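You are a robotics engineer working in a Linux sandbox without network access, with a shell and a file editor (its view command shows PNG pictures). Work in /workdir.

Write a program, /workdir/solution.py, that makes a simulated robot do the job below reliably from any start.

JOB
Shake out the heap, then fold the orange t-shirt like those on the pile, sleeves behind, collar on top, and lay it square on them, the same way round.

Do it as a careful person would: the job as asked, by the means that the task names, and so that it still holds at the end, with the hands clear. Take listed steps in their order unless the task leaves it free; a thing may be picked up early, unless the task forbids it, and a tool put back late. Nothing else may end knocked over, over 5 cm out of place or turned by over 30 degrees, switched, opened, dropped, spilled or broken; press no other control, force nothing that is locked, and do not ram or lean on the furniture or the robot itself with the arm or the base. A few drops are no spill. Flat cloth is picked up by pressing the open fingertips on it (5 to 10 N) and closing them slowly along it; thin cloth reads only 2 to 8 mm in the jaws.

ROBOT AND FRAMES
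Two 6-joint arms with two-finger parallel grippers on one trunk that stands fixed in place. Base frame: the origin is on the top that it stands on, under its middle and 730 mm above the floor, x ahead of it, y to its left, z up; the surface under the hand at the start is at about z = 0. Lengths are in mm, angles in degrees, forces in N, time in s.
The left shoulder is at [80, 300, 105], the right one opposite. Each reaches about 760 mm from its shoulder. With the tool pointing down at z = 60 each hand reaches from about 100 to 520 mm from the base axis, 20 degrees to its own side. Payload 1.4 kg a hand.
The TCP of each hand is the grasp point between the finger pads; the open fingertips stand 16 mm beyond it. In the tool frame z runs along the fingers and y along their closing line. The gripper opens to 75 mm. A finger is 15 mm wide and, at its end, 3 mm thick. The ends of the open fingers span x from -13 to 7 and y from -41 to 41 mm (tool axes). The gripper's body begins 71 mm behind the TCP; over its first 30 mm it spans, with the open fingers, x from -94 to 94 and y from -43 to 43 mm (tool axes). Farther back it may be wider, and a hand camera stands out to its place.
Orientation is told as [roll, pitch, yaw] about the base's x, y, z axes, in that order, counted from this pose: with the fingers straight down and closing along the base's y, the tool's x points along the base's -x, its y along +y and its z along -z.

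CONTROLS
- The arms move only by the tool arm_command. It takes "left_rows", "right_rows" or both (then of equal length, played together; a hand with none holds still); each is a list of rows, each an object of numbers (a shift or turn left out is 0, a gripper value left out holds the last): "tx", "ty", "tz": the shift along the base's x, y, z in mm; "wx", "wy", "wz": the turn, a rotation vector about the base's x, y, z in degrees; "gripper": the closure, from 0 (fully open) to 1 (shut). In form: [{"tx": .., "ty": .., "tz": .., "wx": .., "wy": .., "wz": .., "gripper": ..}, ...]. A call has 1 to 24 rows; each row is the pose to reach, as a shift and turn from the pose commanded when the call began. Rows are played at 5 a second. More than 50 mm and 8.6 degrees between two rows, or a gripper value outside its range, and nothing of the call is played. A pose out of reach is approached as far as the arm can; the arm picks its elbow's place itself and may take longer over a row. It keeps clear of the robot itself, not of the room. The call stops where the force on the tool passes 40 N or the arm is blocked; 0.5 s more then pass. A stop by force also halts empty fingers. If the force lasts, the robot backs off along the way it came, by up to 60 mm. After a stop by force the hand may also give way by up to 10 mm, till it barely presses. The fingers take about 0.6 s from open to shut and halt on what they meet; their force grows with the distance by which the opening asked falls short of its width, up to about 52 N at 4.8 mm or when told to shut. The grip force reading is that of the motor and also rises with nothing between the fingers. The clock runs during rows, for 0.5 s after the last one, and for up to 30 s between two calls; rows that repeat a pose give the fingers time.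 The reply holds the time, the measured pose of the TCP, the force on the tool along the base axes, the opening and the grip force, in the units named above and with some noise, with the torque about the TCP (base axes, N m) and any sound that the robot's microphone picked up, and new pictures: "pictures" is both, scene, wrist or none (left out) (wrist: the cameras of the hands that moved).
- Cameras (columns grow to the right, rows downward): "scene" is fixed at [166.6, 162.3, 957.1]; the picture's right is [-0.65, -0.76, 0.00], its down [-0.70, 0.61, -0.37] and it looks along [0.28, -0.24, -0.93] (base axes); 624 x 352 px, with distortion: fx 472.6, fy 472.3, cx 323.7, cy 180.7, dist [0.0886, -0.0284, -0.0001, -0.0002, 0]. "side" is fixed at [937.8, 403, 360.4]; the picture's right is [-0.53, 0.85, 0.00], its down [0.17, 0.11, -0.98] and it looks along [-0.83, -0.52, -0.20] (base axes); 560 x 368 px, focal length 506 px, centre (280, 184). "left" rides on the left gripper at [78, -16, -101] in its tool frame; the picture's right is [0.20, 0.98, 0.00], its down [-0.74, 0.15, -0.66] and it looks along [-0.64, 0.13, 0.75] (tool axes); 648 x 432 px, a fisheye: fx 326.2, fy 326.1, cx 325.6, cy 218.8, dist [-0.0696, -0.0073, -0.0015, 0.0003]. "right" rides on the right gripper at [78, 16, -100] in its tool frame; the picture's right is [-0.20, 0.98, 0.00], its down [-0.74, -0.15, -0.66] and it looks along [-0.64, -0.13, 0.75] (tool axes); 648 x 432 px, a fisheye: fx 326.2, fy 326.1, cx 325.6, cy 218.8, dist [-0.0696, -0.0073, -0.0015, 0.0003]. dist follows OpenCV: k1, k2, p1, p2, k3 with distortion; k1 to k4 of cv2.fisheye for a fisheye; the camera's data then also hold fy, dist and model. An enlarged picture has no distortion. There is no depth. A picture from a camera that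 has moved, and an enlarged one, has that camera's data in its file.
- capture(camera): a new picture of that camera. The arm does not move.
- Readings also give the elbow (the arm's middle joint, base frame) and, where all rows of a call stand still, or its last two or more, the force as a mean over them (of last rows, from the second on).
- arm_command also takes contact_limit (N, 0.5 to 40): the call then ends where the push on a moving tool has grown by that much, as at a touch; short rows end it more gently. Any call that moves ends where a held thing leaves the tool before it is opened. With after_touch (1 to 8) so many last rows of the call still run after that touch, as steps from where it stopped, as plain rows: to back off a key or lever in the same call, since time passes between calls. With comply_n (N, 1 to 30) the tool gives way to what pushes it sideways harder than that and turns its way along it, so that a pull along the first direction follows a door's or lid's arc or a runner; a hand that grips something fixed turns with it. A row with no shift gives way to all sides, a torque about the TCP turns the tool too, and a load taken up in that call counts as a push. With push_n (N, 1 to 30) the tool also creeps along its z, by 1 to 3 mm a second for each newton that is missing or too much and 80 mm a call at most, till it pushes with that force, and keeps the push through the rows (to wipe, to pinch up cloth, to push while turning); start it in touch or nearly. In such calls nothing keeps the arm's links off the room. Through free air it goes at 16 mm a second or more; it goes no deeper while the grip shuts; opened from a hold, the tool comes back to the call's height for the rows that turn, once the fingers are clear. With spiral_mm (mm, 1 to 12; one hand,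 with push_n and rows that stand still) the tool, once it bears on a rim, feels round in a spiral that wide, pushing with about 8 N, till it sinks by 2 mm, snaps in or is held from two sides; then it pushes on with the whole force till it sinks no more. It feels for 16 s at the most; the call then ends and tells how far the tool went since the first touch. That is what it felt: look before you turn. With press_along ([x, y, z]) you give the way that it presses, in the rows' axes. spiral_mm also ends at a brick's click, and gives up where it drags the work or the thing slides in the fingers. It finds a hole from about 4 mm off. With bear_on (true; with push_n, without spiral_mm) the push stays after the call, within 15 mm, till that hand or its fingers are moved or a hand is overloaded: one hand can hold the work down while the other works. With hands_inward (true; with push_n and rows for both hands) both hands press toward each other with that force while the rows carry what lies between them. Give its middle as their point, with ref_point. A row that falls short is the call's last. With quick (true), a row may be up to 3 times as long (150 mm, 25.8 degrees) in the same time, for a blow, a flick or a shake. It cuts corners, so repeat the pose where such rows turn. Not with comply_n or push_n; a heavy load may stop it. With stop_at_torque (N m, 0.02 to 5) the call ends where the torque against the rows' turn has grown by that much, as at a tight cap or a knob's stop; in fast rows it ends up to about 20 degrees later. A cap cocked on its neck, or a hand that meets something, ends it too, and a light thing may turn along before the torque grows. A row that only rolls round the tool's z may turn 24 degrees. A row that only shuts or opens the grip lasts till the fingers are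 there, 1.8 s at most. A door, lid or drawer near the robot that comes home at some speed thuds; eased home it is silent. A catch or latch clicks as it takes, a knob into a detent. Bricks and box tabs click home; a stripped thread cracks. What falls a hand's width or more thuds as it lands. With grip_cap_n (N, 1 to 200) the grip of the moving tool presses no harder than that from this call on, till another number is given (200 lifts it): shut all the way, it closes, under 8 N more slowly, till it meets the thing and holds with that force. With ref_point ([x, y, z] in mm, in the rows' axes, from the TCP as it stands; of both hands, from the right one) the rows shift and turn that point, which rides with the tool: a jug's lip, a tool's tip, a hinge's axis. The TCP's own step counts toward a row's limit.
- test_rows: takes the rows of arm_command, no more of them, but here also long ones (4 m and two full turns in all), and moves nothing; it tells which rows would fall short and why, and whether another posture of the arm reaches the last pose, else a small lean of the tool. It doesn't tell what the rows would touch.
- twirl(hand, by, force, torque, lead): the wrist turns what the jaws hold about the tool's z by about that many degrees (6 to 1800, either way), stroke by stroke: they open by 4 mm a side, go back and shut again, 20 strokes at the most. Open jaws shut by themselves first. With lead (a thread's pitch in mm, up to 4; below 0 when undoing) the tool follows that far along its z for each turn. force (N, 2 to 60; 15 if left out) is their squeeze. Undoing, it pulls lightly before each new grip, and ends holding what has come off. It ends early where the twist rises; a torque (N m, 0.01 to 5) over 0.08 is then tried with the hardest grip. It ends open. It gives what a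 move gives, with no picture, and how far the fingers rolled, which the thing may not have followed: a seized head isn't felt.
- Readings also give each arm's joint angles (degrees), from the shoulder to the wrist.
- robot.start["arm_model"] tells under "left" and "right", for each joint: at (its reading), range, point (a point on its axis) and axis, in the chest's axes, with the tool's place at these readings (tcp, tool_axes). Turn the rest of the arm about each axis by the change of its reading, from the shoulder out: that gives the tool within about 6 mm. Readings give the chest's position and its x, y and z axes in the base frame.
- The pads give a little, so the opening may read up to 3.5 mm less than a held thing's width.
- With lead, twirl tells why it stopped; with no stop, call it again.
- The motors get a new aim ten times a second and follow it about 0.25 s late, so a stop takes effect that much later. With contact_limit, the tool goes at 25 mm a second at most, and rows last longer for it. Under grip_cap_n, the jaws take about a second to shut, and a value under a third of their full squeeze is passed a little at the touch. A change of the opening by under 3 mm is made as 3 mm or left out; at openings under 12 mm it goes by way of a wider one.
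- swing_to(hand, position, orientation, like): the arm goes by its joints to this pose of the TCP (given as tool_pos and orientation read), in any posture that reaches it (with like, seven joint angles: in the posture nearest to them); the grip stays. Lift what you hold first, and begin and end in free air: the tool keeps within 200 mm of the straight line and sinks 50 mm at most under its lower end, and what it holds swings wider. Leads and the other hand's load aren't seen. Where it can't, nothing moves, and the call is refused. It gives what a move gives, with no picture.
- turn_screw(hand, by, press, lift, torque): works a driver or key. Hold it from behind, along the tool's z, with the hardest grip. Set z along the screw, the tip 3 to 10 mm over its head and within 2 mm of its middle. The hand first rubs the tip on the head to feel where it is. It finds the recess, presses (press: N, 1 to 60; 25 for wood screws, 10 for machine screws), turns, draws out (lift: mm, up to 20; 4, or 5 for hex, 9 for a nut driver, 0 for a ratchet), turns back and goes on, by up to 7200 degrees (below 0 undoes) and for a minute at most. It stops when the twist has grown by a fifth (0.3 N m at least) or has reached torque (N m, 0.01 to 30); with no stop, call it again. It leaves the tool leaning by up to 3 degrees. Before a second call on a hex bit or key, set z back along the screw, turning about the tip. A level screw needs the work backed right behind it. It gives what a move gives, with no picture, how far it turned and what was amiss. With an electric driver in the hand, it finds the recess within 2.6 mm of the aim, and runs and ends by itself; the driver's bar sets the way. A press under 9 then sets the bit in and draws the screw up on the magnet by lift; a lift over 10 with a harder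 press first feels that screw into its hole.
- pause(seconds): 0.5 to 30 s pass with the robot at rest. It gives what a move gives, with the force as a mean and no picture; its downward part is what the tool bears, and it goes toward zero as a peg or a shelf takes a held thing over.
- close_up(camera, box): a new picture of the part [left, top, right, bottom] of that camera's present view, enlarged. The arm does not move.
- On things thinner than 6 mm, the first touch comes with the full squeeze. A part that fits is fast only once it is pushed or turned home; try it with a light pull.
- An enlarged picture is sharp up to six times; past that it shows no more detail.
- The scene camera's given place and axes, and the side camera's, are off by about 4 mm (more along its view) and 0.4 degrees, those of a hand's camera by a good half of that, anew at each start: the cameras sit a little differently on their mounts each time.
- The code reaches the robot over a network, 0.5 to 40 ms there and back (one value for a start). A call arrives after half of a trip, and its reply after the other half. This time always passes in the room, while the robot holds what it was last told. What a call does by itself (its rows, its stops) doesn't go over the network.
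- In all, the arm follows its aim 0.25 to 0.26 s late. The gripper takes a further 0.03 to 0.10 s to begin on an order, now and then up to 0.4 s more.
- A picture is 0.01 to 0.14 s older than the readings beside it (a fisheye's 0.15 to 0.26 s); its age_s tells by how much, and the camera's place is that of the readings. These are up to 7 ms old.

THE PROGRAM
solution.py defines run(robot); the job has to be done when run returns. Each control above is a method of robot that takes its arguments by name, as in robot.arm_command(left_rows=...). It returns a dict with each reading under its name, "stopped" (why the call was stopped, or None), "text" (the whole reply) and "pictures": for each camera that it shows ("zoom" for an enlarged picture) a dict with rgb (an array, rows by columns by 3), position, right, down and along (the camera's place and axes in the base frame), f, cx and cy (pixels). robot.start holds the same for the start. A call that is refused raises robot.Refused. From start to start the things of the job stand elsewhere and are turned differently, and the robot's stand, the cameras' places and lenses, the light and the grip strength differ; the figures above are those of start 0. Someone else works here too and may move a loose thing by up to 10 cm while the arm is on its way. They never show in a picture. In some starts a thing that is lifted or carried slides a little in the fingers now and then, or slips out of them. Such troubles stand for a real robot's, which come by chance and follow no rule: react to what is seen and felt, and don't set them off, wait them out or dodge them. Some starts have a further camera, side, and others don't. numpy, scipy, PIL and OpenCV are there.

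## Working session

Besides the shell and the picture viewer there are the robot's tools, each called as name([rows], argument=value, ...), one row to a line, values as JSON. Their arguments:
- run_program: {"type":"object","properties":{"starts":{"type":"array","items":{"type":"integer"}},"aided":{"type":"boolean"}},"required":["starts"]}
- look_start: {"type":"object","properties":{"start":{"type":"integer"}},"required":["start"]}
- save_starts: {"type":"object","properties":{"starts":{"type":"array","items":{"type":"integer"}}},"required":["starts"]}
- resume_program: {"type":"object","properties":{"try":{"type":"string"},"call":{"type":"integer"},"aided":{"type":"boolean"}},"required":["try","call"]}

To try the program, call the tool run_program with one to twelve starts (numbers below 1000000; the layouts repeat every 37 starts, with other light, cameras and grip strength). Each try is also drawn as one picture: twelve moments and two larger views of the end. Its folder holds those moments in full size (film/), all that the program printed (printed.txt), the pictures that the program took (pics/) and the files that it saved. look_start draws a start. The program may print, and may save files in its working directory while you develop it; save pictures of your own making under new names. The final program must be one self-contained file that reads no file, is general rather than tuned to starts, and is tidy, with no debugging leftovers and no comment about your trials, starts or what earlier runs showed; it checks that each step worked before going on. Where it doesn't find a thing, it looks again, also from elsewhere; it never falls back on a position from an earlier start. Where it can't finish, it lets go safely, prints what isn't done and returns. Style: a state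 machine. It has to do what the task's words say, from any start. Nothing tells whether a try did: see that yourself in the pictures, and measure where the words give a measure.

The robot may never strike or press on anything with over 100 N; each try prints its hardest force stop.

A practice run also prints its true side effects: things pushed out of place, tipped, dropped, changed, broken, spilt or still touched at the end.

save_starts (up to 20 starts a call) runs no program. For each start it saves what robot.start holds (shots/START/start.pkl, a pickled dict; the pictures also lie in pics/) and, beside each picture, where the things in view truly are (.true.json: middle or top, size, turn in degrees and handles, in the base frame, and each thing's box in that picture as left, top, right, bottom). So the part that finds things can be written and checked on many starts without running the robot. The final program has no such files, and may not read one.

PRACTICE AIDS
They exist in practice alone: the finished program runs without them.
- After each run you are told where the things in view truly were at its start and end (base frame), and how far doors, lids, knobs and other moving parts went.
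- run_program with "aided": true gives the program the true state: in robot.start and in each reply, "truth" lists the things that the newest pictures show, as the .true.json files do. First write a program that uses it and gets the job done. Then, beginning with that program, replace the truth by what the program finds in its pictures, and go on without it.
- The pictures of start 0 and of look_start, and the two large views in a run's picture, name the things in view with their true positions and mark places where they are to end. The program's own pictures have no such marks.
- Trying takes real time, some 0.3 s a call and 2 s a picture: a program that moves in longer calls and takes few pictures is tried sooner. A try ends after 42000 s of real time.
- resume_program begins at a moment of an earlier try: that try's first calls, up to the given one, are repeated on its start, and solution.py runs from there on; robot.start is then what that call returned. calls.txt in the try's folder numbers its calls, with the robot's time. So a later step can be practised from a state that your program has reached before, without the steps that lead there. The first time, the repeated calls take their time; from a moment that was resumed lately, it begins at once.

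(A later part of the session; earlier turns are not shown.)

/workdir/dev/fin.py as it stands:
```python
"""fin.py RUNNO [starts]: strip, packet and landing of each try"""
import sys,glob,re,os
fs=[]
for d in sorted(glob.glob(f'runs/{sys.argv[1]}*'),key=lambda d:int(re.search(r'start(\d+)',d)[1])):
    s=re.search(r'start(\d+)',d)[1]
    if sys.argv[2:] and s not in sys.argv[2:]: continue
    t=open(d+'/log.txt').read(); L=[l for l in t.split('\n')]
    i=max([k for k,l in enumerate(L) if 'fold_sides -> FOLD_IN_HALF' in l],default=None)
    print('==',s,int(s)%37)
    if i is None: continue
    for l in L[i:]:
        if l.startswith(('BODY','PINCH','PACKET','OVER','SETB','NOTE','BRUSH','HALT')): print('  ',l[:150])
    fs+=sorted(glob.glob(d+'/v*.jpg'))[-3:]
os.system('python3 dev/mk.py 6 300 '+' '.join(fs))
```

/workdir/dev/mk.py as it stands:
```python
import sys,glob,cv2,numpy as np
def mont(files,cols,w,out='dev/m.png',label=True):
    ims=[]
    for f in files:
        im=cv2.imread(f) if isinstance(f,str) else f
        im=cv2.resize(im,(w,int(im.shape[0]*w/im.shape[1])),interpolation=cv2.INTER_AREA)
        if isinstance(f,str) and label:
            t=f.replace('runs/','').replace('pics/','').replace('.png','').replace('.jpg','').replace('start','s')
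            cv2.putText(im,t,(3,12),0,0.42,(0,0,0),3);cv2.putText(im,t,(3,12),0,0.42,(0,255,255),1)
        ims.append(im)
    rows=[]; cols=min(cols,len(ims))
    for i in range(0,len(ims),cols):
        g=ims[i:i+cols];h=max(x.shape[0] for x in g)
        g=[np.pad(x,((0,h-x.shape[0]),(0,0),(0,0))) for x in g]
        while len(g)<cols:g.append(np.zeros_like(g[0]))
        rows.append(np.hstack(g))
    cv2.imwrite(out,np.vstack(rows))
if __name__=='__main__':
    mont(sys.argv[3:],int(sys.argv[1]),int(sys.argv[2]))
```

run_program(starts=[148,149,150,151,153,155,157,158,163,166,174,181], aided=true)

```text
start 148: the program ran to its end; ended at 437 s after 258 calls; force stops 0; side effects: none; picture: runs/075_start148/film.png
truly, at the start (base frame, mm): orange t-shirt middle [396.0, -240.0, 32.0], its own corners (two of the hem, then the upper outer ends) [[386.0, -284.0, 2.0], [380.0, -221.0, 1.0], [374.0, -143.0, 1.0], [458.0, -262.0, 1.0]], the middle of its top edge [379.0, -210.0, 51.0], 20% lying open; folded blue t-shirt middle [431.0, 169.0, 39.0], turned 108.0 degrees; folded white t-shirt middle [429.0, 171.0, 18.0], turned 105.0 degrees; linen board middle [431.0, 175.0, 4.0], turned 107.0 degrees; small wash basket middle [172.0, -657.0, 33.0], turned 94.0 degrees
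truly, at the end (base frame, mm): orange t-shirt middle [434.0, 179.0, 68.0], its own corners (two of the hem, then the upper outer ends) [[387.0, 128.0, 58.0], [394.0, 184.0, 55.0], [389.0, 216.0, 60.0], [426.0, 172.0, 57.0]], the middle of its top edge [328.0, 126.0, 51.0], 28% lying open; folded blue t-shirt middle [431.0, 169.0, 39.0], turned 108.0 degrees; folded white t-shirt middle [429.0, 171.0, 18.0], turned 105.0 degrees; linen board middle [431.0, 175.0, 4.0], turned 107.0 degrees

start 149: the program ran to its end; ended at 429 s after 258 calls; force stops 0; side effects: none; picture: runs/075_start149/film.png
truly, at the start (base frame, mm): orange t-shirt middle [347.0, -263.0, 32.0], its own corners (two of the hem, then the upper outer ends) [[359.0, -220.0, 2.0], [363.0, -282.0, 1.0], [366.0, -361.0, 1.0], [286.0, -239.0, 1.0]], the middle of its top edge [363.0, -294.0, 51.0], 19% lying open; folded blue t-shirt middle [438.0, 166.0, 39.0], turned 98.0 degrees; folded white t-shirt middle [436.0, 170.0, 18.0], turned 96.0 degrees; linen board middle [438.0, 171.0, 4.0], turned 97.0 degrees
truly, at the end (base frame, mm): orange t-shirt middle [454.0, 165.0, 68.0], its own corners (two of the hem, then the upper outer ends) [[408.0, 144.0, 58.0], [400.0, 187.0, 53.0], [442.0, 140.0, 66.0], [472.0, 172.0, 65.0]], the middle of its top edge [334.0, 135.0, 51.0], 27% lying open; folded blue t-shirt middle [438.0, 166.0, 39.0], turned 98.0 degrees; folded white t-shirt middle [436.0, 170.0, 18.0], turned 96.0 degrees; linen board middle [438.0, 171.0, 4.0], turned 97.0 degrees

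start 150: the program ran to its end; ended at 439 s after 254 calls; force stops 0; side effects: none; picture: runs/075_start150/film.png
truly, at the start (base frame, mm): orange t-shirt middle [344.0, -222.0, 32.0], its own corners (two of the hem, then the upper outer ends) [[360.0, -180.0, 2.0], [357.0, -243.0, 1.0], [352.0, -321.0, 1.0], [285.0, -192.0, 1.0]], the middle of its top edge [356.0, -255.0, 51.0], 19% lying open; folded blue t-shirt middle [410.0, 173.0, 39.0], turned 110.0 degrees; folded white t-shirt middle [408.0, 182.0, 18.0], turned 107.0 degrees; linen board middle [409.0, 178.0, 4.0], turned 109.0 degrees; small wash basket middle [99.0, -576.0, 33.0], turned 94.0 degrees
truly, at the end (base frame, mm): orange t-shirt middle [311.0, -188.0, 6.0], its own corners (two of the hem, then the upper outer ends) [[547.0, -243.0, 14.0], [432.0, 30.0, 6.0], [131.0, -3.0, 13.0], [324.0, -451.0, 8.0]], the middle of its top edge [299.0, -199.0, 6.0], 71% lying open; small wash basket middle [99.0, -576.0, 33.0], turned 94.0 degrees; folded blue t-shirt middle [410.0, 173.0, 39.0], turned 110.0 degrees; folded white t-shirt middle [408.0, 182.0, 18.0], turned 107.0 degrees; linen board middle [409.0, 178.0, 4.0], turned 109.0 degrees
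Looking again, because a hand is empty.

start 151: the program ran to its end; ended at 402 s after 230 calls; force stops 0; side effects: none; picture: runs/075_start151/film.png
truly, at the start (base frame, mm): orange t-shirt middle [431.0, -262.0, 32.0], its own corners (two of the hem, then the upper outer ends) [[418.0, -305.0, 2.0], [417.0, -242.0, 1.0], [417.0, -164.0, 1.0], [492.0, -288.0, 1.0]], the middle of its top edge [417.0, -230.0, 51.0], 20% lying open; folded blue t-shirt middle [471.0, 174.0, 39.0], turned 65.0 degrees; folded white t-shirt middle [477.0, 176.0, 18.0], turned 62.0 degrees; linen board middle [474.0, 178.0, 4.0], turned 64.0 degrees; small wash basket middle [138.0, -620.0, 33.0], turned 79.0 degrees
truly, at the end (base frame, mm): orange t-shirt middle [385.0, -213.0, 5.0], its own corners (two of the hem, then the upper outer ends) [[314.0, -459.0, 5.0], [142.0, -234.0, 9.0], [406.0, -47.0, 17.0], [597.0, -337.0, 6.0]], the middle of its top edge [533.0, -84.0, 2.0], 87% lying open; small wash basket middle [138.0, -620.0, 33.0], turned 79.0 degrees

start 153: the program ran to its end; ended at 374 s after 232 calls; force stops 0; side effects: none; picture: runs/075_start153/film.png
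truly, at the start (base frame, mm): orange t-shirt middle [389.0, -195.0, 32.0], its own corners (two of the hem, then the upper outer ends) [[406.0, -154.0, 2.0], [402.0, -216.0, 1.0], [396.0, -294.0, 1.0], [331.0, -164.0, 1.0]], the middle of its top edge [401.0, -228.0, 51.0], 19% lying open; folded blue t-shirt middle [483.0, 217.0, 39.0], turned 100.0 degrees; folded white t-shirt middle [481.0, 220.0, 18.0], turned 98.0 degrees; linen board middle [483.0, 222.0, 4.0], turned 99.0 degrees; small wash basket middle [118.0, -566.0, 33.0], turned 85.0 degrees
truly, at the end (base frame, mm): orange t-shirt middle [344.0, -269.0, 15.0], its own corners (two of the hem, then the upper outer ends) [[299.0, -294.0, 16.0], [285.0, -260.0, 9.0], [272.0, -200.0, 2.0], [360.0, -371.0, 4.0]], the middle of its top edge [222.0, -302.0, 2.0], 32% lying open; folded blue t-shirt middle [483.0, 217.0, 39.0], turned 100.0 degrees

start 155: the program ran to its end; ended at 477 s after 280 calls; force stops 0; side effects: none; picture: runs/075_start155/film.png
truly, at the start (base frame, mm): orange t-shirt middle [300.0, -231.0, 32.0], its own corners (two of the hem, then the upper outer ends) [[285.0, -273.0, 2.0], [286.0, -210.0, 1.0], [289.0, -132.0, 1.0], [360.0, -259.0, 1.0]], the middle of its top edge [287.0, -198.0, 51.0], 20% lying open; folded blue t-shirt middle [372.0, 154.0, 39.0], turned 90.0 degrees; folded white t-shirt middle [371.0, 161.0, 18.0], turned 88.0 degrees; linen board middle [373.0, 159.0, 4.0], turned 89.0 degrees; clogged disc pack middle [298.0, -375.0, -181.0], turned 87.0 degrees; soap mould base middle [255.0, 256.0, -153.0], turned 87.0 degrees; filter spares board middle [298.0, -375.0, -191.0], turned 87.0 degrees; cross divider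 middle [363.0, -84.0, -159.0], turned 87.0 degrees; grooved mould side middle [217.0, -488.0, -167.0], turned 177.0 degrees; long divider middle [245.0, 47.0, -168.0], turned 177.0 degrees; grooved mould side middle [214.0, -543.0, -167.0], turned 177.0 degrees; mould divider board middle [241.0, -28.0, -189.0], turned 87.0 degrees
truly, at the end (base frame, mm): orange t-shirt middle [394.0, 163.0, 73.0], its own corners (two of the hem, then the upper outer ends) [[342.0, 178.0, 65.0], [348.0, 186.0, 61.0], [412.0, 130.0, 86.0], [387.0, 125.0, 72.0]], the middle of its top edge [311.0, 185.0, 76.0], 18% lying open; folded blue t-shirt middle [372.0, 154.0, 39.0], turned 90.0 degrees; folded white t-shirt middle [371.0, 161.0, 18.0], turned 88.0 degrees; linen board middle [373.0, 159.0, 4.0], turned 89.0 degrees; small wash basket middle [42.0, -574.0, 33.0], turned 64.0 degrees; cross divider middle [363.0, -84.0, -159.0], turned 87.0 degrees; cross divider middle [329.0, -83.0, -159.0], turned 87.0 degrees

start 157: the program ran to its end; ended at 386 s after 221 calls; force stops 0; side effects: none; picture: runs/075_start157/film.png
truly, at the start (base frame, mm): orange t-shirt middle [333.0, -190.0, 32.0], its own corners (two of the hem, then the upper outer ends) [[322.0, -234.0, 2.0], [317.0, -171.0, 1.0], [311.0, -93.0, 1.0], [395.0, -212.0, 1.0]], the middle of its top edge [316.0, -160.0, 51.0], 20% lying open; folded blue t-shirt middle [343.0, 277.0, 39.0], turned 90.0 degrees; folded white t-shirt middle [344.0, 289.0, 18.0], turned 87.0 degrees; linen board middle [344.0, 282.0, 4.0], turned 88.0 degrees; small wash basket middle [63.0, -572.0, 33.0], turned 80.0 degrees
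truly, at the end (base frame, mm): orange t-shirt middle [296.0, -32.0, 8.0], its own corners (two of the hem, then the upper outer ends) [[491.0, -168.0, 17.0], [483.0, 123.0, 2.0], [204.0, 87.0, 15.0], [247.0, -208.0, 16.0]], the middle of its top edge [280.0, -10.0, 6.0], 65% lying open; folded blue t-shirt middle [343.0, 277.0, 39.0], turned 90.0 degrees; folded white t-shirt middle [344.0, 289.0, 18.0], turned 87.0 degrees; linen board middle [344.0, 282.0, 4.0], turned 88.0 degrees; small wash basket middle [63.0, -572.0, 33.0], turned 80.0 degrees

start 158: the program ran to its end; ended at 343 s after 222 calls; force stops 0; side effects: none; picture: runs/075_start158/film.png
truly, at the start (base frame, mm): orange t-shirt middle [420.0, -312.0, 31.0], its own corners (two of the hem, then the upper outer ends) [[487.0, -319.0, 2.0], [431.0, -316.0, 2.0], [398.0, -214.0, 1.0], [466.0, -394.0, 1.0]], the middle of its top edge [319.0, -290.0, 2.0], 21% lying open; folded blue t-shirt middle [520.0, 101.0, 39.0], turned 93.0 degrees; folded white t-shirt middle [519.0, 104.0, 18.0], turned 90.0 degrees; linen board middle [521.0, 106.0, 4.0], turned 92.0 degrees
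truly, at the end (base frame, mm): orange t-shirt middle [524.0, 91.0, 69.0], its own corners (two of the hem, then the upper outer ends) [[463.0, 57.0, 51.0], [483.0, 123.0, 54.0], [521.0, 85.0, 70.0], [522.0, 65.0, 71.0]], the middle of its top edge [401.0, 70.0, 46.0], 27% lying open; folded blue t-shirt middle [520.0, 101.0, 39.0], turned 93.0 degrees; folded white t-shirt middle [519.0, 104.0, 18.0], turned 90.0 degrees; linen board middle [521.0, 106.0, 4.0], turned 92.0 degrees

start 163: the program ran to its end; ended at 501 s after 299 calls; force stops 0; side effects: none; picture: runs/075_start163/film.png
truly, at the start (base frame, mm): orange t-shirt middle [311.0, -211.0, 31.0], its own corners (two of the hem, then the upper outer ends) [[378.0, -215.0, 2.0], [322.0, -214.0, 2.0], [285.0, -114.0, 1.0], [360.0, -291.0, 1.0]], the middle of its top edge [209.0, -193.0, 2.0], 21% lying open; folded blue t-shirt middle [393.0, 203.0, 39.0], turned 92.0 degrees; folded white t-shirt middle [391.0, 207.0, 18.0], turned 90.0 degrees; linen board middle [394.0, 208.0, 4.0], turned 91.0 degrees; clogged disc pack middle [311.0, -354.0, -181.0], turned 86.0 degrees; soap mould base middle [285.0, 278.0, -153.0], turned 86.0 degrees; filter spares board middle [311.0, -354.0, -191.0], turned 86.0 degrees; cross divider middle [384.0, -64.0, -159.0], turned 86.0 degrees; cross divider middle [350.0, -62.0, -159.0], turned 86.0 degrees; grooved mould side middle [227.0, -465.0, -167.0], turned 176.0 degrees; long divider middle [269.0, 70.0, -168.0], turned 176.0 degrees; grooved mould side middle [223.0, -519.0, -167.0], turned 176.0 degrees; clamp batten middle [220.0, -562.0, -186.0], turned 176.0 degrees; mould divider board middle [263.0, -5.0, -189.0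], turned 86.0 degrees
truly, at the end (base frame, mm): orange t-shirt middle [401.0, 212.0, 63.0], its own corners (two of the hem, then the upper outer ends) [[319.0, 200.0, 64.0], [325.0, 235.0, 60.0], [394.0, 205.0, 64.0], [354.0, 229.0, 59.0]], the middle of its top edge [289.0, 203.0, 51.0], 28% lying open; folded blue t-shirt middle [393.0, 203.0, 39.0], turned 92.0 degrees; folded white t-shirt middle [392.0, 207.0, 18.0], turned 90.0 degrees; linen board middle [394.0, 208.0, 4.0], turned 91.0 degrees; small wash basket middle [-10.0, -589.0, 33.0], turned 82.0 degrees

start 166: the program ran to its end; ended at 329 s after 206 calls; force stops 0; side effects: none; picture: runs/075_start166/film.png
truly, at the start (base frame, mm): orange t-shirt middle [285.0, -219.0, 32.0], its own corners (two of the hem, then the upper outer ends) [[269.0, -261.0, 2.0], [271.0, -199.0, 1.0], [274.0, -120.0, 1.0], [344.0, -248.0, 1.0]], the middle of its top edge [272.0, -187.0, 51.0], 20% lying open; folded blue t-shirt middle [334.0, 204.0, 39.0], turned 99.0 degrees; folded white t-shirt middle [332.0, 206.0, 18.0], turned 97.0 degrees; linen board middle [335.0, 209.0, 4.0], turned 98.0 degrees; clogged disc pack middle [281.0, -364.0, -181.0], turned 87.0 degrees; soap mould base middle [244.0, 267.0, -153.0], turned 87.0 degrees; filter spares board middle [281.0, -364.0, -191.0], turned 87.0 degrees; cross divider middle [349.0, -74.0, -159.0], turned 87.0 degrees; cross divider middle [315.0, -72.0, -159.0], turned 87.0 degrees; grooved mould side middle [199.0, -476.0, -167.0], turned 177.0 degrees; long divider middle [232.0, 59.0, -168.0], turned 177.0 degrees; grooved mould side middle [196.0, -531.0, -167.0], turned 177.0 degrees
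truly, at the end (base frame, mm): orange t-shirt middle [242.0, -182.0, 16.0], its own corners (two of the hem, then the upper outer ends) [[190.0, -267.0, 6.0], [191.0, -200.0, 8.0], [196.0, -168.0, 24.0], [238.0, -208.0, 5.0]], the middle of its top edge [153.0, -224.0, 17.0], 26% lying open; cross divider middle [281.0, -69.0, -159.0], turned 87.0 degrees; cross divider middle [315.0, -72.0, -159.0], turned 87.0 degrees; folded blue t-shirt middle [334.0, 204.0, 39.0], turned 99.0 degrees; cross divider middle [349.0, -74.0, -159.0], turned 87.0 degrees; folded white t-shirt middle [332.0, 206.0, 18.0], turned 97.0 degrees; linen board middle [335.0, 209.0, 4.0], turned 98.0 degrees

start 174: the program ran to its end; ended at 461 s after 275 calls; force stops 0; side effects: none; picture: runs/075_start174/film.png
truly, at the start (base frame, mm): orange t-shirt middle [310.0, -177.0, 31.0], its own corners (two of the hem, then the upper outer ends) [[243.0, -183.0, 2.0], [299.0, -176.0, 2.0], [350.0, -270.0, 1.0], [251.0, -105.0, 1.0]], the middle of its top edge [414.0, -181.0, 2.0], 21% lying open; folded blue t-shirt middle [388.0, 196.0, 39.0], turned 96.0 degrees; folded white t-shirt middle [388.0, 203.0, 18.0], turned 94.0 degrees; linen board middle [389.0, 201.0, 4.0], turned 95.0 degrees; small wash basket middle [114.0, -587.0, 33.0], turned 94.0 degrees
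truly, at the end (base frame, mm): orange t-shirt middle [403.0, 203.0, 64.0], its own corners (two of the hem, then the upper outer ends) [[303.0, 191.0, 70.0], [325.0, 202.0, 62.0], [400.0, 179.0, 63.0], [400.0, 231.0, 58.0]], the middle of its top edge [297.0, 189.0, 73.0], 24% lying open; folded blue t-shirt middle [388.0, 196.0, 39.0], turned 96.0 degrees; folded white t-shirt middle [388.0, 203.0, 18.0], turned 94.0 degrees; linen board middle [389.0, 201.0, 4.0], turned 95.0 degrees; small wash basket middle [114.0, -587.0, 33.0], turned 94.0 degrees
Looking again, because a hand is empty.
Looking again, because a hand is empty.

start 181: the program ran to its end; ended at 512 s after 299 calls; force stops 0; side effects: none; picture: runs/075_start181/film.png
truly, at the start (base frame, mm): orange t-shirt middle [443.0, -292.0, 32.0], its own corners (two of the hem, then the upper outer ends) [[457.0, -249.0, 2.0], [457.0, -312.0, 1.0], [454.0, -390.0, 1.0], [383.0, -264.0, 1.0]], the middle of its top edge [456.0, -324.0, 51.0], 19% lying open; folded blue t-shirt middle [515.0, 145.0, 39.0], turned 77.0 degrees; folded white t-shirt middle [519.0, 157.0, 18.0], turned 75.0 degrees; linen board middle [517.0, 150.0, 4.0], turned 76.0 degrees
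truly, at the end (base frame, mm): orange t-shirt middle [499.0, 111.0, 66.0], its own corners (two of the hem, then the upper outer ends) [[455.0, 87.0, 60.0], [485.0, 30.0, 27.0], [468.0, 149.0, 64.0], [501.0, 91.0, 84.0]], the middle of its top edge [390.0, 126.0, 49.0], 26% lying open; folded blue t-shirt middle [515.0, 145.0, 39.0], turned 77.0 degrees; folded white t-shirt middle [519.0, 157.0, 18.0], turned 75.0 degrees; linen board middle [517.0, 150.0, 4.0], turned 76.0 degrees; small wash basket middle [183.0, -701.0, 33.0], turned 88.0 degrees
```

```bash
cd /workdir; ls; ls dev; ls runs | tail -30; wc -l dev/src/*
```

```text
dev
log.txt
pics
runs
shots
solution.py
start0
ba.py
ba16.pkl
ba2.py
ba28.pkl
ba31.pkl
ba8.pkl
balls.pkl
build.py
cal12.pkl
cal20.pkl
cal25.pkl
cal3.pkl
cal31.pkl
cal33.pkl
cal4.pkl
cal6.pkl
cam.py
cf0.py
cf1.py
cf2.py
cf3.py
col.py
coll.pkl
coll2.pkl
e1.py
e2.py
e3.py
e4.py
e5.py
e6.py
ed.py
f1.py
f2.py
f3.py
f4.py
f5.py
fake.py
fin.py
fl.py
g1.py
g2.py
g3.py
g4.py
g5.py
g6.py
gl.py
h1.py
h2.py
h3.py
hook.py
hv.py
k1.py
kin0.py
last.py
last.sh
ld.py
lib0.py
look.py
look2.py
m.png
m0.png
m0.py
m1.png
m1.py
m12.png
m2.py
m24.png
m3.py
m36.png
mk.py
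mont.py
mont2.py
pk.py
pool.pkl
pool.py
pool2.pkl
r.sh
rows.py
sh.sh
src
src_v1
src_v2
src_v3
src_v4
src_v5
src_v6
src_v7
src_v8
src_v9
sum.py
surv.py
survey.txt
t.py
t1.py
t10.py
t11.py
t12.py
t13.py
t14.py
t15.py
t16.py
t17.py
t18.py
t19.py
t2.py
t20.py
t21.py
t22.py
t23.py
t24.py
t25.py
t26.py
t27.py
t28.py
t29.py
t3.py
t30.py
t31.py
t32.py
t33.py
t34.py
t35.py
t36.py
t37.py
t38.py
t39.py
t4.py
t40.py
t41.py
t42.py
t43.py
t5.py
t6.py
t7.py
t8.py
t9.py
tcal.py
tfake.py
trace.py
tres.py
x0.py
x1.py
x2.py
066_start106
066_start76
066_start77
066_start78
066_start80
066_start81
066_start84
066_start91
066_start92
066_start96
066_start99
067_start13
068_start13
069_start13
070_start13
071_start13
072_start13
073_start13
075_start148
075_start149
075_start150
075_start151
075_start153
075_start155
075_start157
075_start158
075_start163
075_start166
075_start174
075_start181
  209 dev/src/a_kin.py
  148 dev/src/b_cam.py
  156 dev/src/c_rig.py
  164 dev/src/d_look.py
  250 dev/src/e_hold.py
  171 dev/src/f_spread.py
  281 dev/src/g_shirt.py
  122 dev/src/h_fold.py
  297 dev/src/j_job.py
 1798 total
```

```bash
cd /workdir; python3 dev/fin.py 075; python3 dev/t41.py 075
```

```text
== 148 0
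   BODY [214, -334] 30 len 410 k 2.6 [84, 89, 91, 94, 92, 91, 96] [85, 86, 88, 87, 87, 83, 86]
   PINCH [('l', (15, -30, 0), (15, -20, -30), 8.2), ('r', (-30, 20, 0), (-30, 0, 0), 4.3)] [0, 0]
   PACKET [434, -215] 204.7 [235, 201] short -12 fill 0.96
   BRUSH [('r', (0, -10, 0), (0, 0, 0), 0.6)]
   PACKET [432, -216] 204.4 [232, 200] short -9 fill 0.95
   PACKET [432, -216] 204.5 [232, 200] short -9 fill 0.95
   PINCH [('l', (0, 0, 0), (0, 0, 0), 0.0), ('r', (0, -20, 0), (0, -20, 0), 1.7)] [22, 6]
   OVERHANG far,left,near,right [-26, 22, 7, 7] b [2, 2, 6, 1] skew 0 fill 0.90 collar -17 5.6 flaw 1.16 True 105.0
   NOTE sides [115, 113, 115, 112, 112] [88, 96, 100, 100, 100]
   HALT checked
== 149 1
   BODY [178, -308] 19 len 408 k 2.4 [77, 85, 88, 88, 87, 86, 82] [75, 82, 81, 82, 83, 84, 86]
   PINCH [('l', (15, -40, 0), (15, -20, -30), 10.6), ('r', (-15, 20, 0), (-15, 0, -15), 3.7)] [0, 0]
   PACKET [420, -227] 201.0 [223, 191] short -12 fill 0.93
   BRUSH [('r', (0, 0, 0), (15, 0, 0), 1.7)]
   PACKET [418, -229] 200.1 [224, 191] short -6 fill 0.93
   PACKET [418, -229] 200.1 [224, 191] short -6 fill 0.93
   PINCH [('l', (0, -10, 0), (0, -10, 0), 0.4), ('r', (0, -20, 0), (0, -20, 0), 1.7)] [22, 6]
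   OVERHANG far,left,near,right [-12, 9, 8, 7] b [4, 3, 5, 2] skew -0 fill 0.89 collar -13 5.2 flaw 0.65 True 104.0
   NOTE sides [101, 102, 100, 96, 93] [96, 100, 98, 95, 94]
   HALT checked
== 150 2
   BODY [192, -253] 12 len 391 k 2.5 [83, 89, 96, 93, 95, 93, 89] [82, 86, 89, 83, 78, 77, 79]
   PINCH [('l', (15, -40, 0), (15, -10, -15), 7.7), ('r', (-15, 10, 0), (-15, 0, -15), 3.4)] [0, 0]
   SETBACK fold_in_half a hand is empty
   BODY [195, -250] 12 len 396 k 7.2 [84, 90, 94, 92, 92, 90, 87] [84, 86, 90, 88, 83, 83, 79]
   PINCH [('l', (30, 20, 0), (30, 0, -15), 9.2), ('r', (0, -30, 0), (0, 0, 0), 6.9)] [0, 0]
   PINCH [('l', (-30, 0, 0), (-30, 0, 0), 4.8), ('r', (0, 0, 0), (0, -10, 0), 5.1)] [0, 0]
   PINCH [('l', (-15, 0, 0), (-15, 0, 0), 4.2), ('r', (-15, 0, 0), (-15, 10, 0), 4.7)] [0, 0]
   HALT slow
== 151 3
== 153 5
   BODY [216, -301] 23 len 397 k 4.5 [80, 89, 94, 90, 97, 101, 100] [80, 88, 93, 96, 96, 91, 95]
   PINCH [('r', (-30, 20, 0), (-30, -10, -15), 5.5), ('l', (0, -40, 0), (0, -30, -15), 8.2)] [0, 0]
   PACKET [435, -228] 203.8 [226, 227] short -7 fill 0.86
   BRUSH [('r', (0, -10, 0), (0, 0, 0), 0.6)]
   PACKET [435, -228] 204.0 [228, 228] short -10 fill 0.86
   PACKET [435, -228] 204.1 [228, 228] short -10 fill 0.86
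   HALT slow
== 155 7
   BODY [137, -255] 11 len 409 k 2.1 [75, 75, 75, 78, 82, 79, 75] [74, 85, 92, 95, 94, 91, 88]
   PINCH [('l', (15, -40, 0), (15, -30, -15), 6.7), ('r', (-15, 10, 0), (-15, 10, -15), 2.1)] [0, 0]
   PACKET [377, -199] 193.9 [209, 184] short -25 fill 0.87
   BRUSH [('r', (0, 0, 0), (-15, 0, -15), 3.2)]
   PACKET [299, -244] 179.8 [212, 182] short -10 fill 0.84
   PACKET [298, -245] 178.9 [211, 182] short -8 fill 0.84
   PINCH [('l', (0, -40, 0), (0, -20, 0), 7.1)] [0]
   OVERHANG far,left,near,right [-16, -1, -30, -20] b [11, 2, 6, 6] skew -3 fill 0.77 collar 15 4.1 flaw 1.85 True 112.0
   NOTE sides [90, 89, 90, 89, 11] [62, 73, 70, 59, 45]
   HALT checked
== 157 9
== 158 10
   BODY [245, -419] 38 len 401 k 3.2 [83, 79, 76, 75, 83, 91, 94] [83, 81, 82, 82, 82, 76, 75]
   PINCH [('r', (-30, 20, 0), (-30, 0, 0), 4.3), ('l', (15, -40, 0), (15, -30, -45), 13.0)] [0, 0]
   PACKET [441, -278] 213.2 [237, 200] short -10 fill 0.93
   BRUSH [('r', (0, 0, 0), (0, 0, 0), 0.2)]
   PACKET [438, -279] 212.0 [234, 202] short -7 fill 0.92
   PACKET [439, -279] 211.7 [234, 202] short -7 fill 0.92
   PINCH [('l', (0, 10, 0), (0, 10, -15), 19.6), ('r', (0, -10, 0), (0, -10, 0), 0.4)] [22, 6]
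   OVERHANG far,left,near,right [-29, 4, 10, 20] b [2, 9, 3, 4] skew 2 fill 0.85 collar -33 6.1 flaw 1.30 True 106.0
   NOTE sides [67, 97, 88, 80, 78] [99, 107, 109, 108, 113]
   HALT checked
== 163 15
   BODY [176, -240] 8 len 406 k 3.0 [86, 88, 89, 89, 87, 85, 88] [85, 86, 89, 91, 91, 84, 88]
   PINCH [('l', (15, -40, 0), (15, -20, -15), 7.3), ('r', (-15, 10, 0), (-15, 10, -15), 2.4)] [0, 0]
   PACKET [410, -206] 189.2 [193, 201] short 142 fill 0.91
   BRUSH [('r', (0, 0, 0), (0, 0, 0), 1.1)]
   PACKET [406, -205] 190.6 [215, 200] short 14 fill 0.89
   PACKET [406, -205] 190.9 [214, 200] short 15 fill 0.89
   PINCH [('l', (0, -30, 0), (0, -30, 0), 7.9), ('r', (0, -10, 0), (0, -10, 0), 0.4)] [6, 6]
   OVERHANG far,left,near,right [-9, 7, 3, 4] b [1, 3, 7, 2] skew 0 fill 0.89 collar 6 3.0 flaw 0.54 True 93.0
   NOTE sides [85, 98, 94, 100, 100] [89, 87, 94, 96, 97]
   HALT checked
== 166 18
   BODY [147, -222] 15 len 394 k 3.7 [82, 86, 85, 91, 95, 96, 92] [81, 88, 92, 93, 93, 89, 87]
   PINCH [('r', (0, 10, 0), (0, 10, -15), 3.1), ('l', (0, -20, 0), (0, -20, -15), 3.6)] [0, 0]
   PACKET [371, -148] 197.3 [198, 187] short -13 fill 0.88
   BRUSH [('r', (0, 0, 0), (0, 0, 0), 1.3)]
   PACKET [321, -138] 208.2 [195, 192] short -5 fill 0.90
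   PACKET [322, -139] 207.5 [195, 191] short -5 fill 0.90
   HALT slow
== 174 26
   BODY [167, -269] 18 len 408 k 1.4 [72, 78, 85, 84, 80, 74, 75] [72, 74, 78, 79, 80, 79, 83]
   PINCH [('r', (-15, 0, 0), (-15, 0, -15), 2.9), ('l', (15, -30, 0), (15, -20, -15), 6.7)] [0, 0]
   PACKET [397, -172] 205.4 [212, 171] short -7 fill 0.83
   BRUSH [('r', (0, 0, 0), (-30, 0, 0), 2.9)]
   PACKET [378, -187] 201.6 [214, 170] short -4 fill 0.94
   PACKET [378, -187] 201.8 [214, 171] short -4 fill 0.93
   PINCH [('l', (0, 0, 0), (0, 0, -15), 17.2), ('r', (0, -20, 0), (0, -20, 0), 5.9)] [6, 6]
   OVERHANG far,left,near,right [-5, 7, -6, -10] b [2, 4, 11, 4] skew 0 fill 0.85 collar -3 2.2 flaw 0.73 True 91.0
   NOTE sides [99, 100, 88, 86, 86] [71, 74, 79, 83, 82]
   HALT checked
== 181 33
   BODY [232, -352] 34 len 403 k 5.0 [82, 83, 83, 80, 77, 84, 87] [82, 85, 86, 86, 86, 78, 81]
   PINCH [('r', (-30, 30, 0), (-30, 0, 0), 5.6), ('l', (15, -30, 0), (15, -30, -30), 8.9)] [0, 0]
   PACKET [440, -220] 209.6 [227, 210] short -5 fill 0.91
   BRUSH [('r', (0, -10, 0), (0, -10, 0), 0.6)]
   PACKET [442, -223] 207.9 [226, 209] short -2 fill 0.90
   PACKET [443, -224] 207.3 [227, 209] short -2 fill 0.90
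   PINCH [('l', (0, -10, 0), (0, -10, 0), 0.4), ('r', (0, -30, 0), (0, -30, 0), 3.8)] [22, 6]
   OVERHANG far,left,near,right [-17, 0, 14, 40] b [14, 9, 6, 5] skew 2 fill 0.72 collar -31 4.5 flaw 1.60 False 105.0
   NOTE sides [-30, 29, 94, 86, 80] [102, 125, 125, 130, 134]
   HALT checked
```

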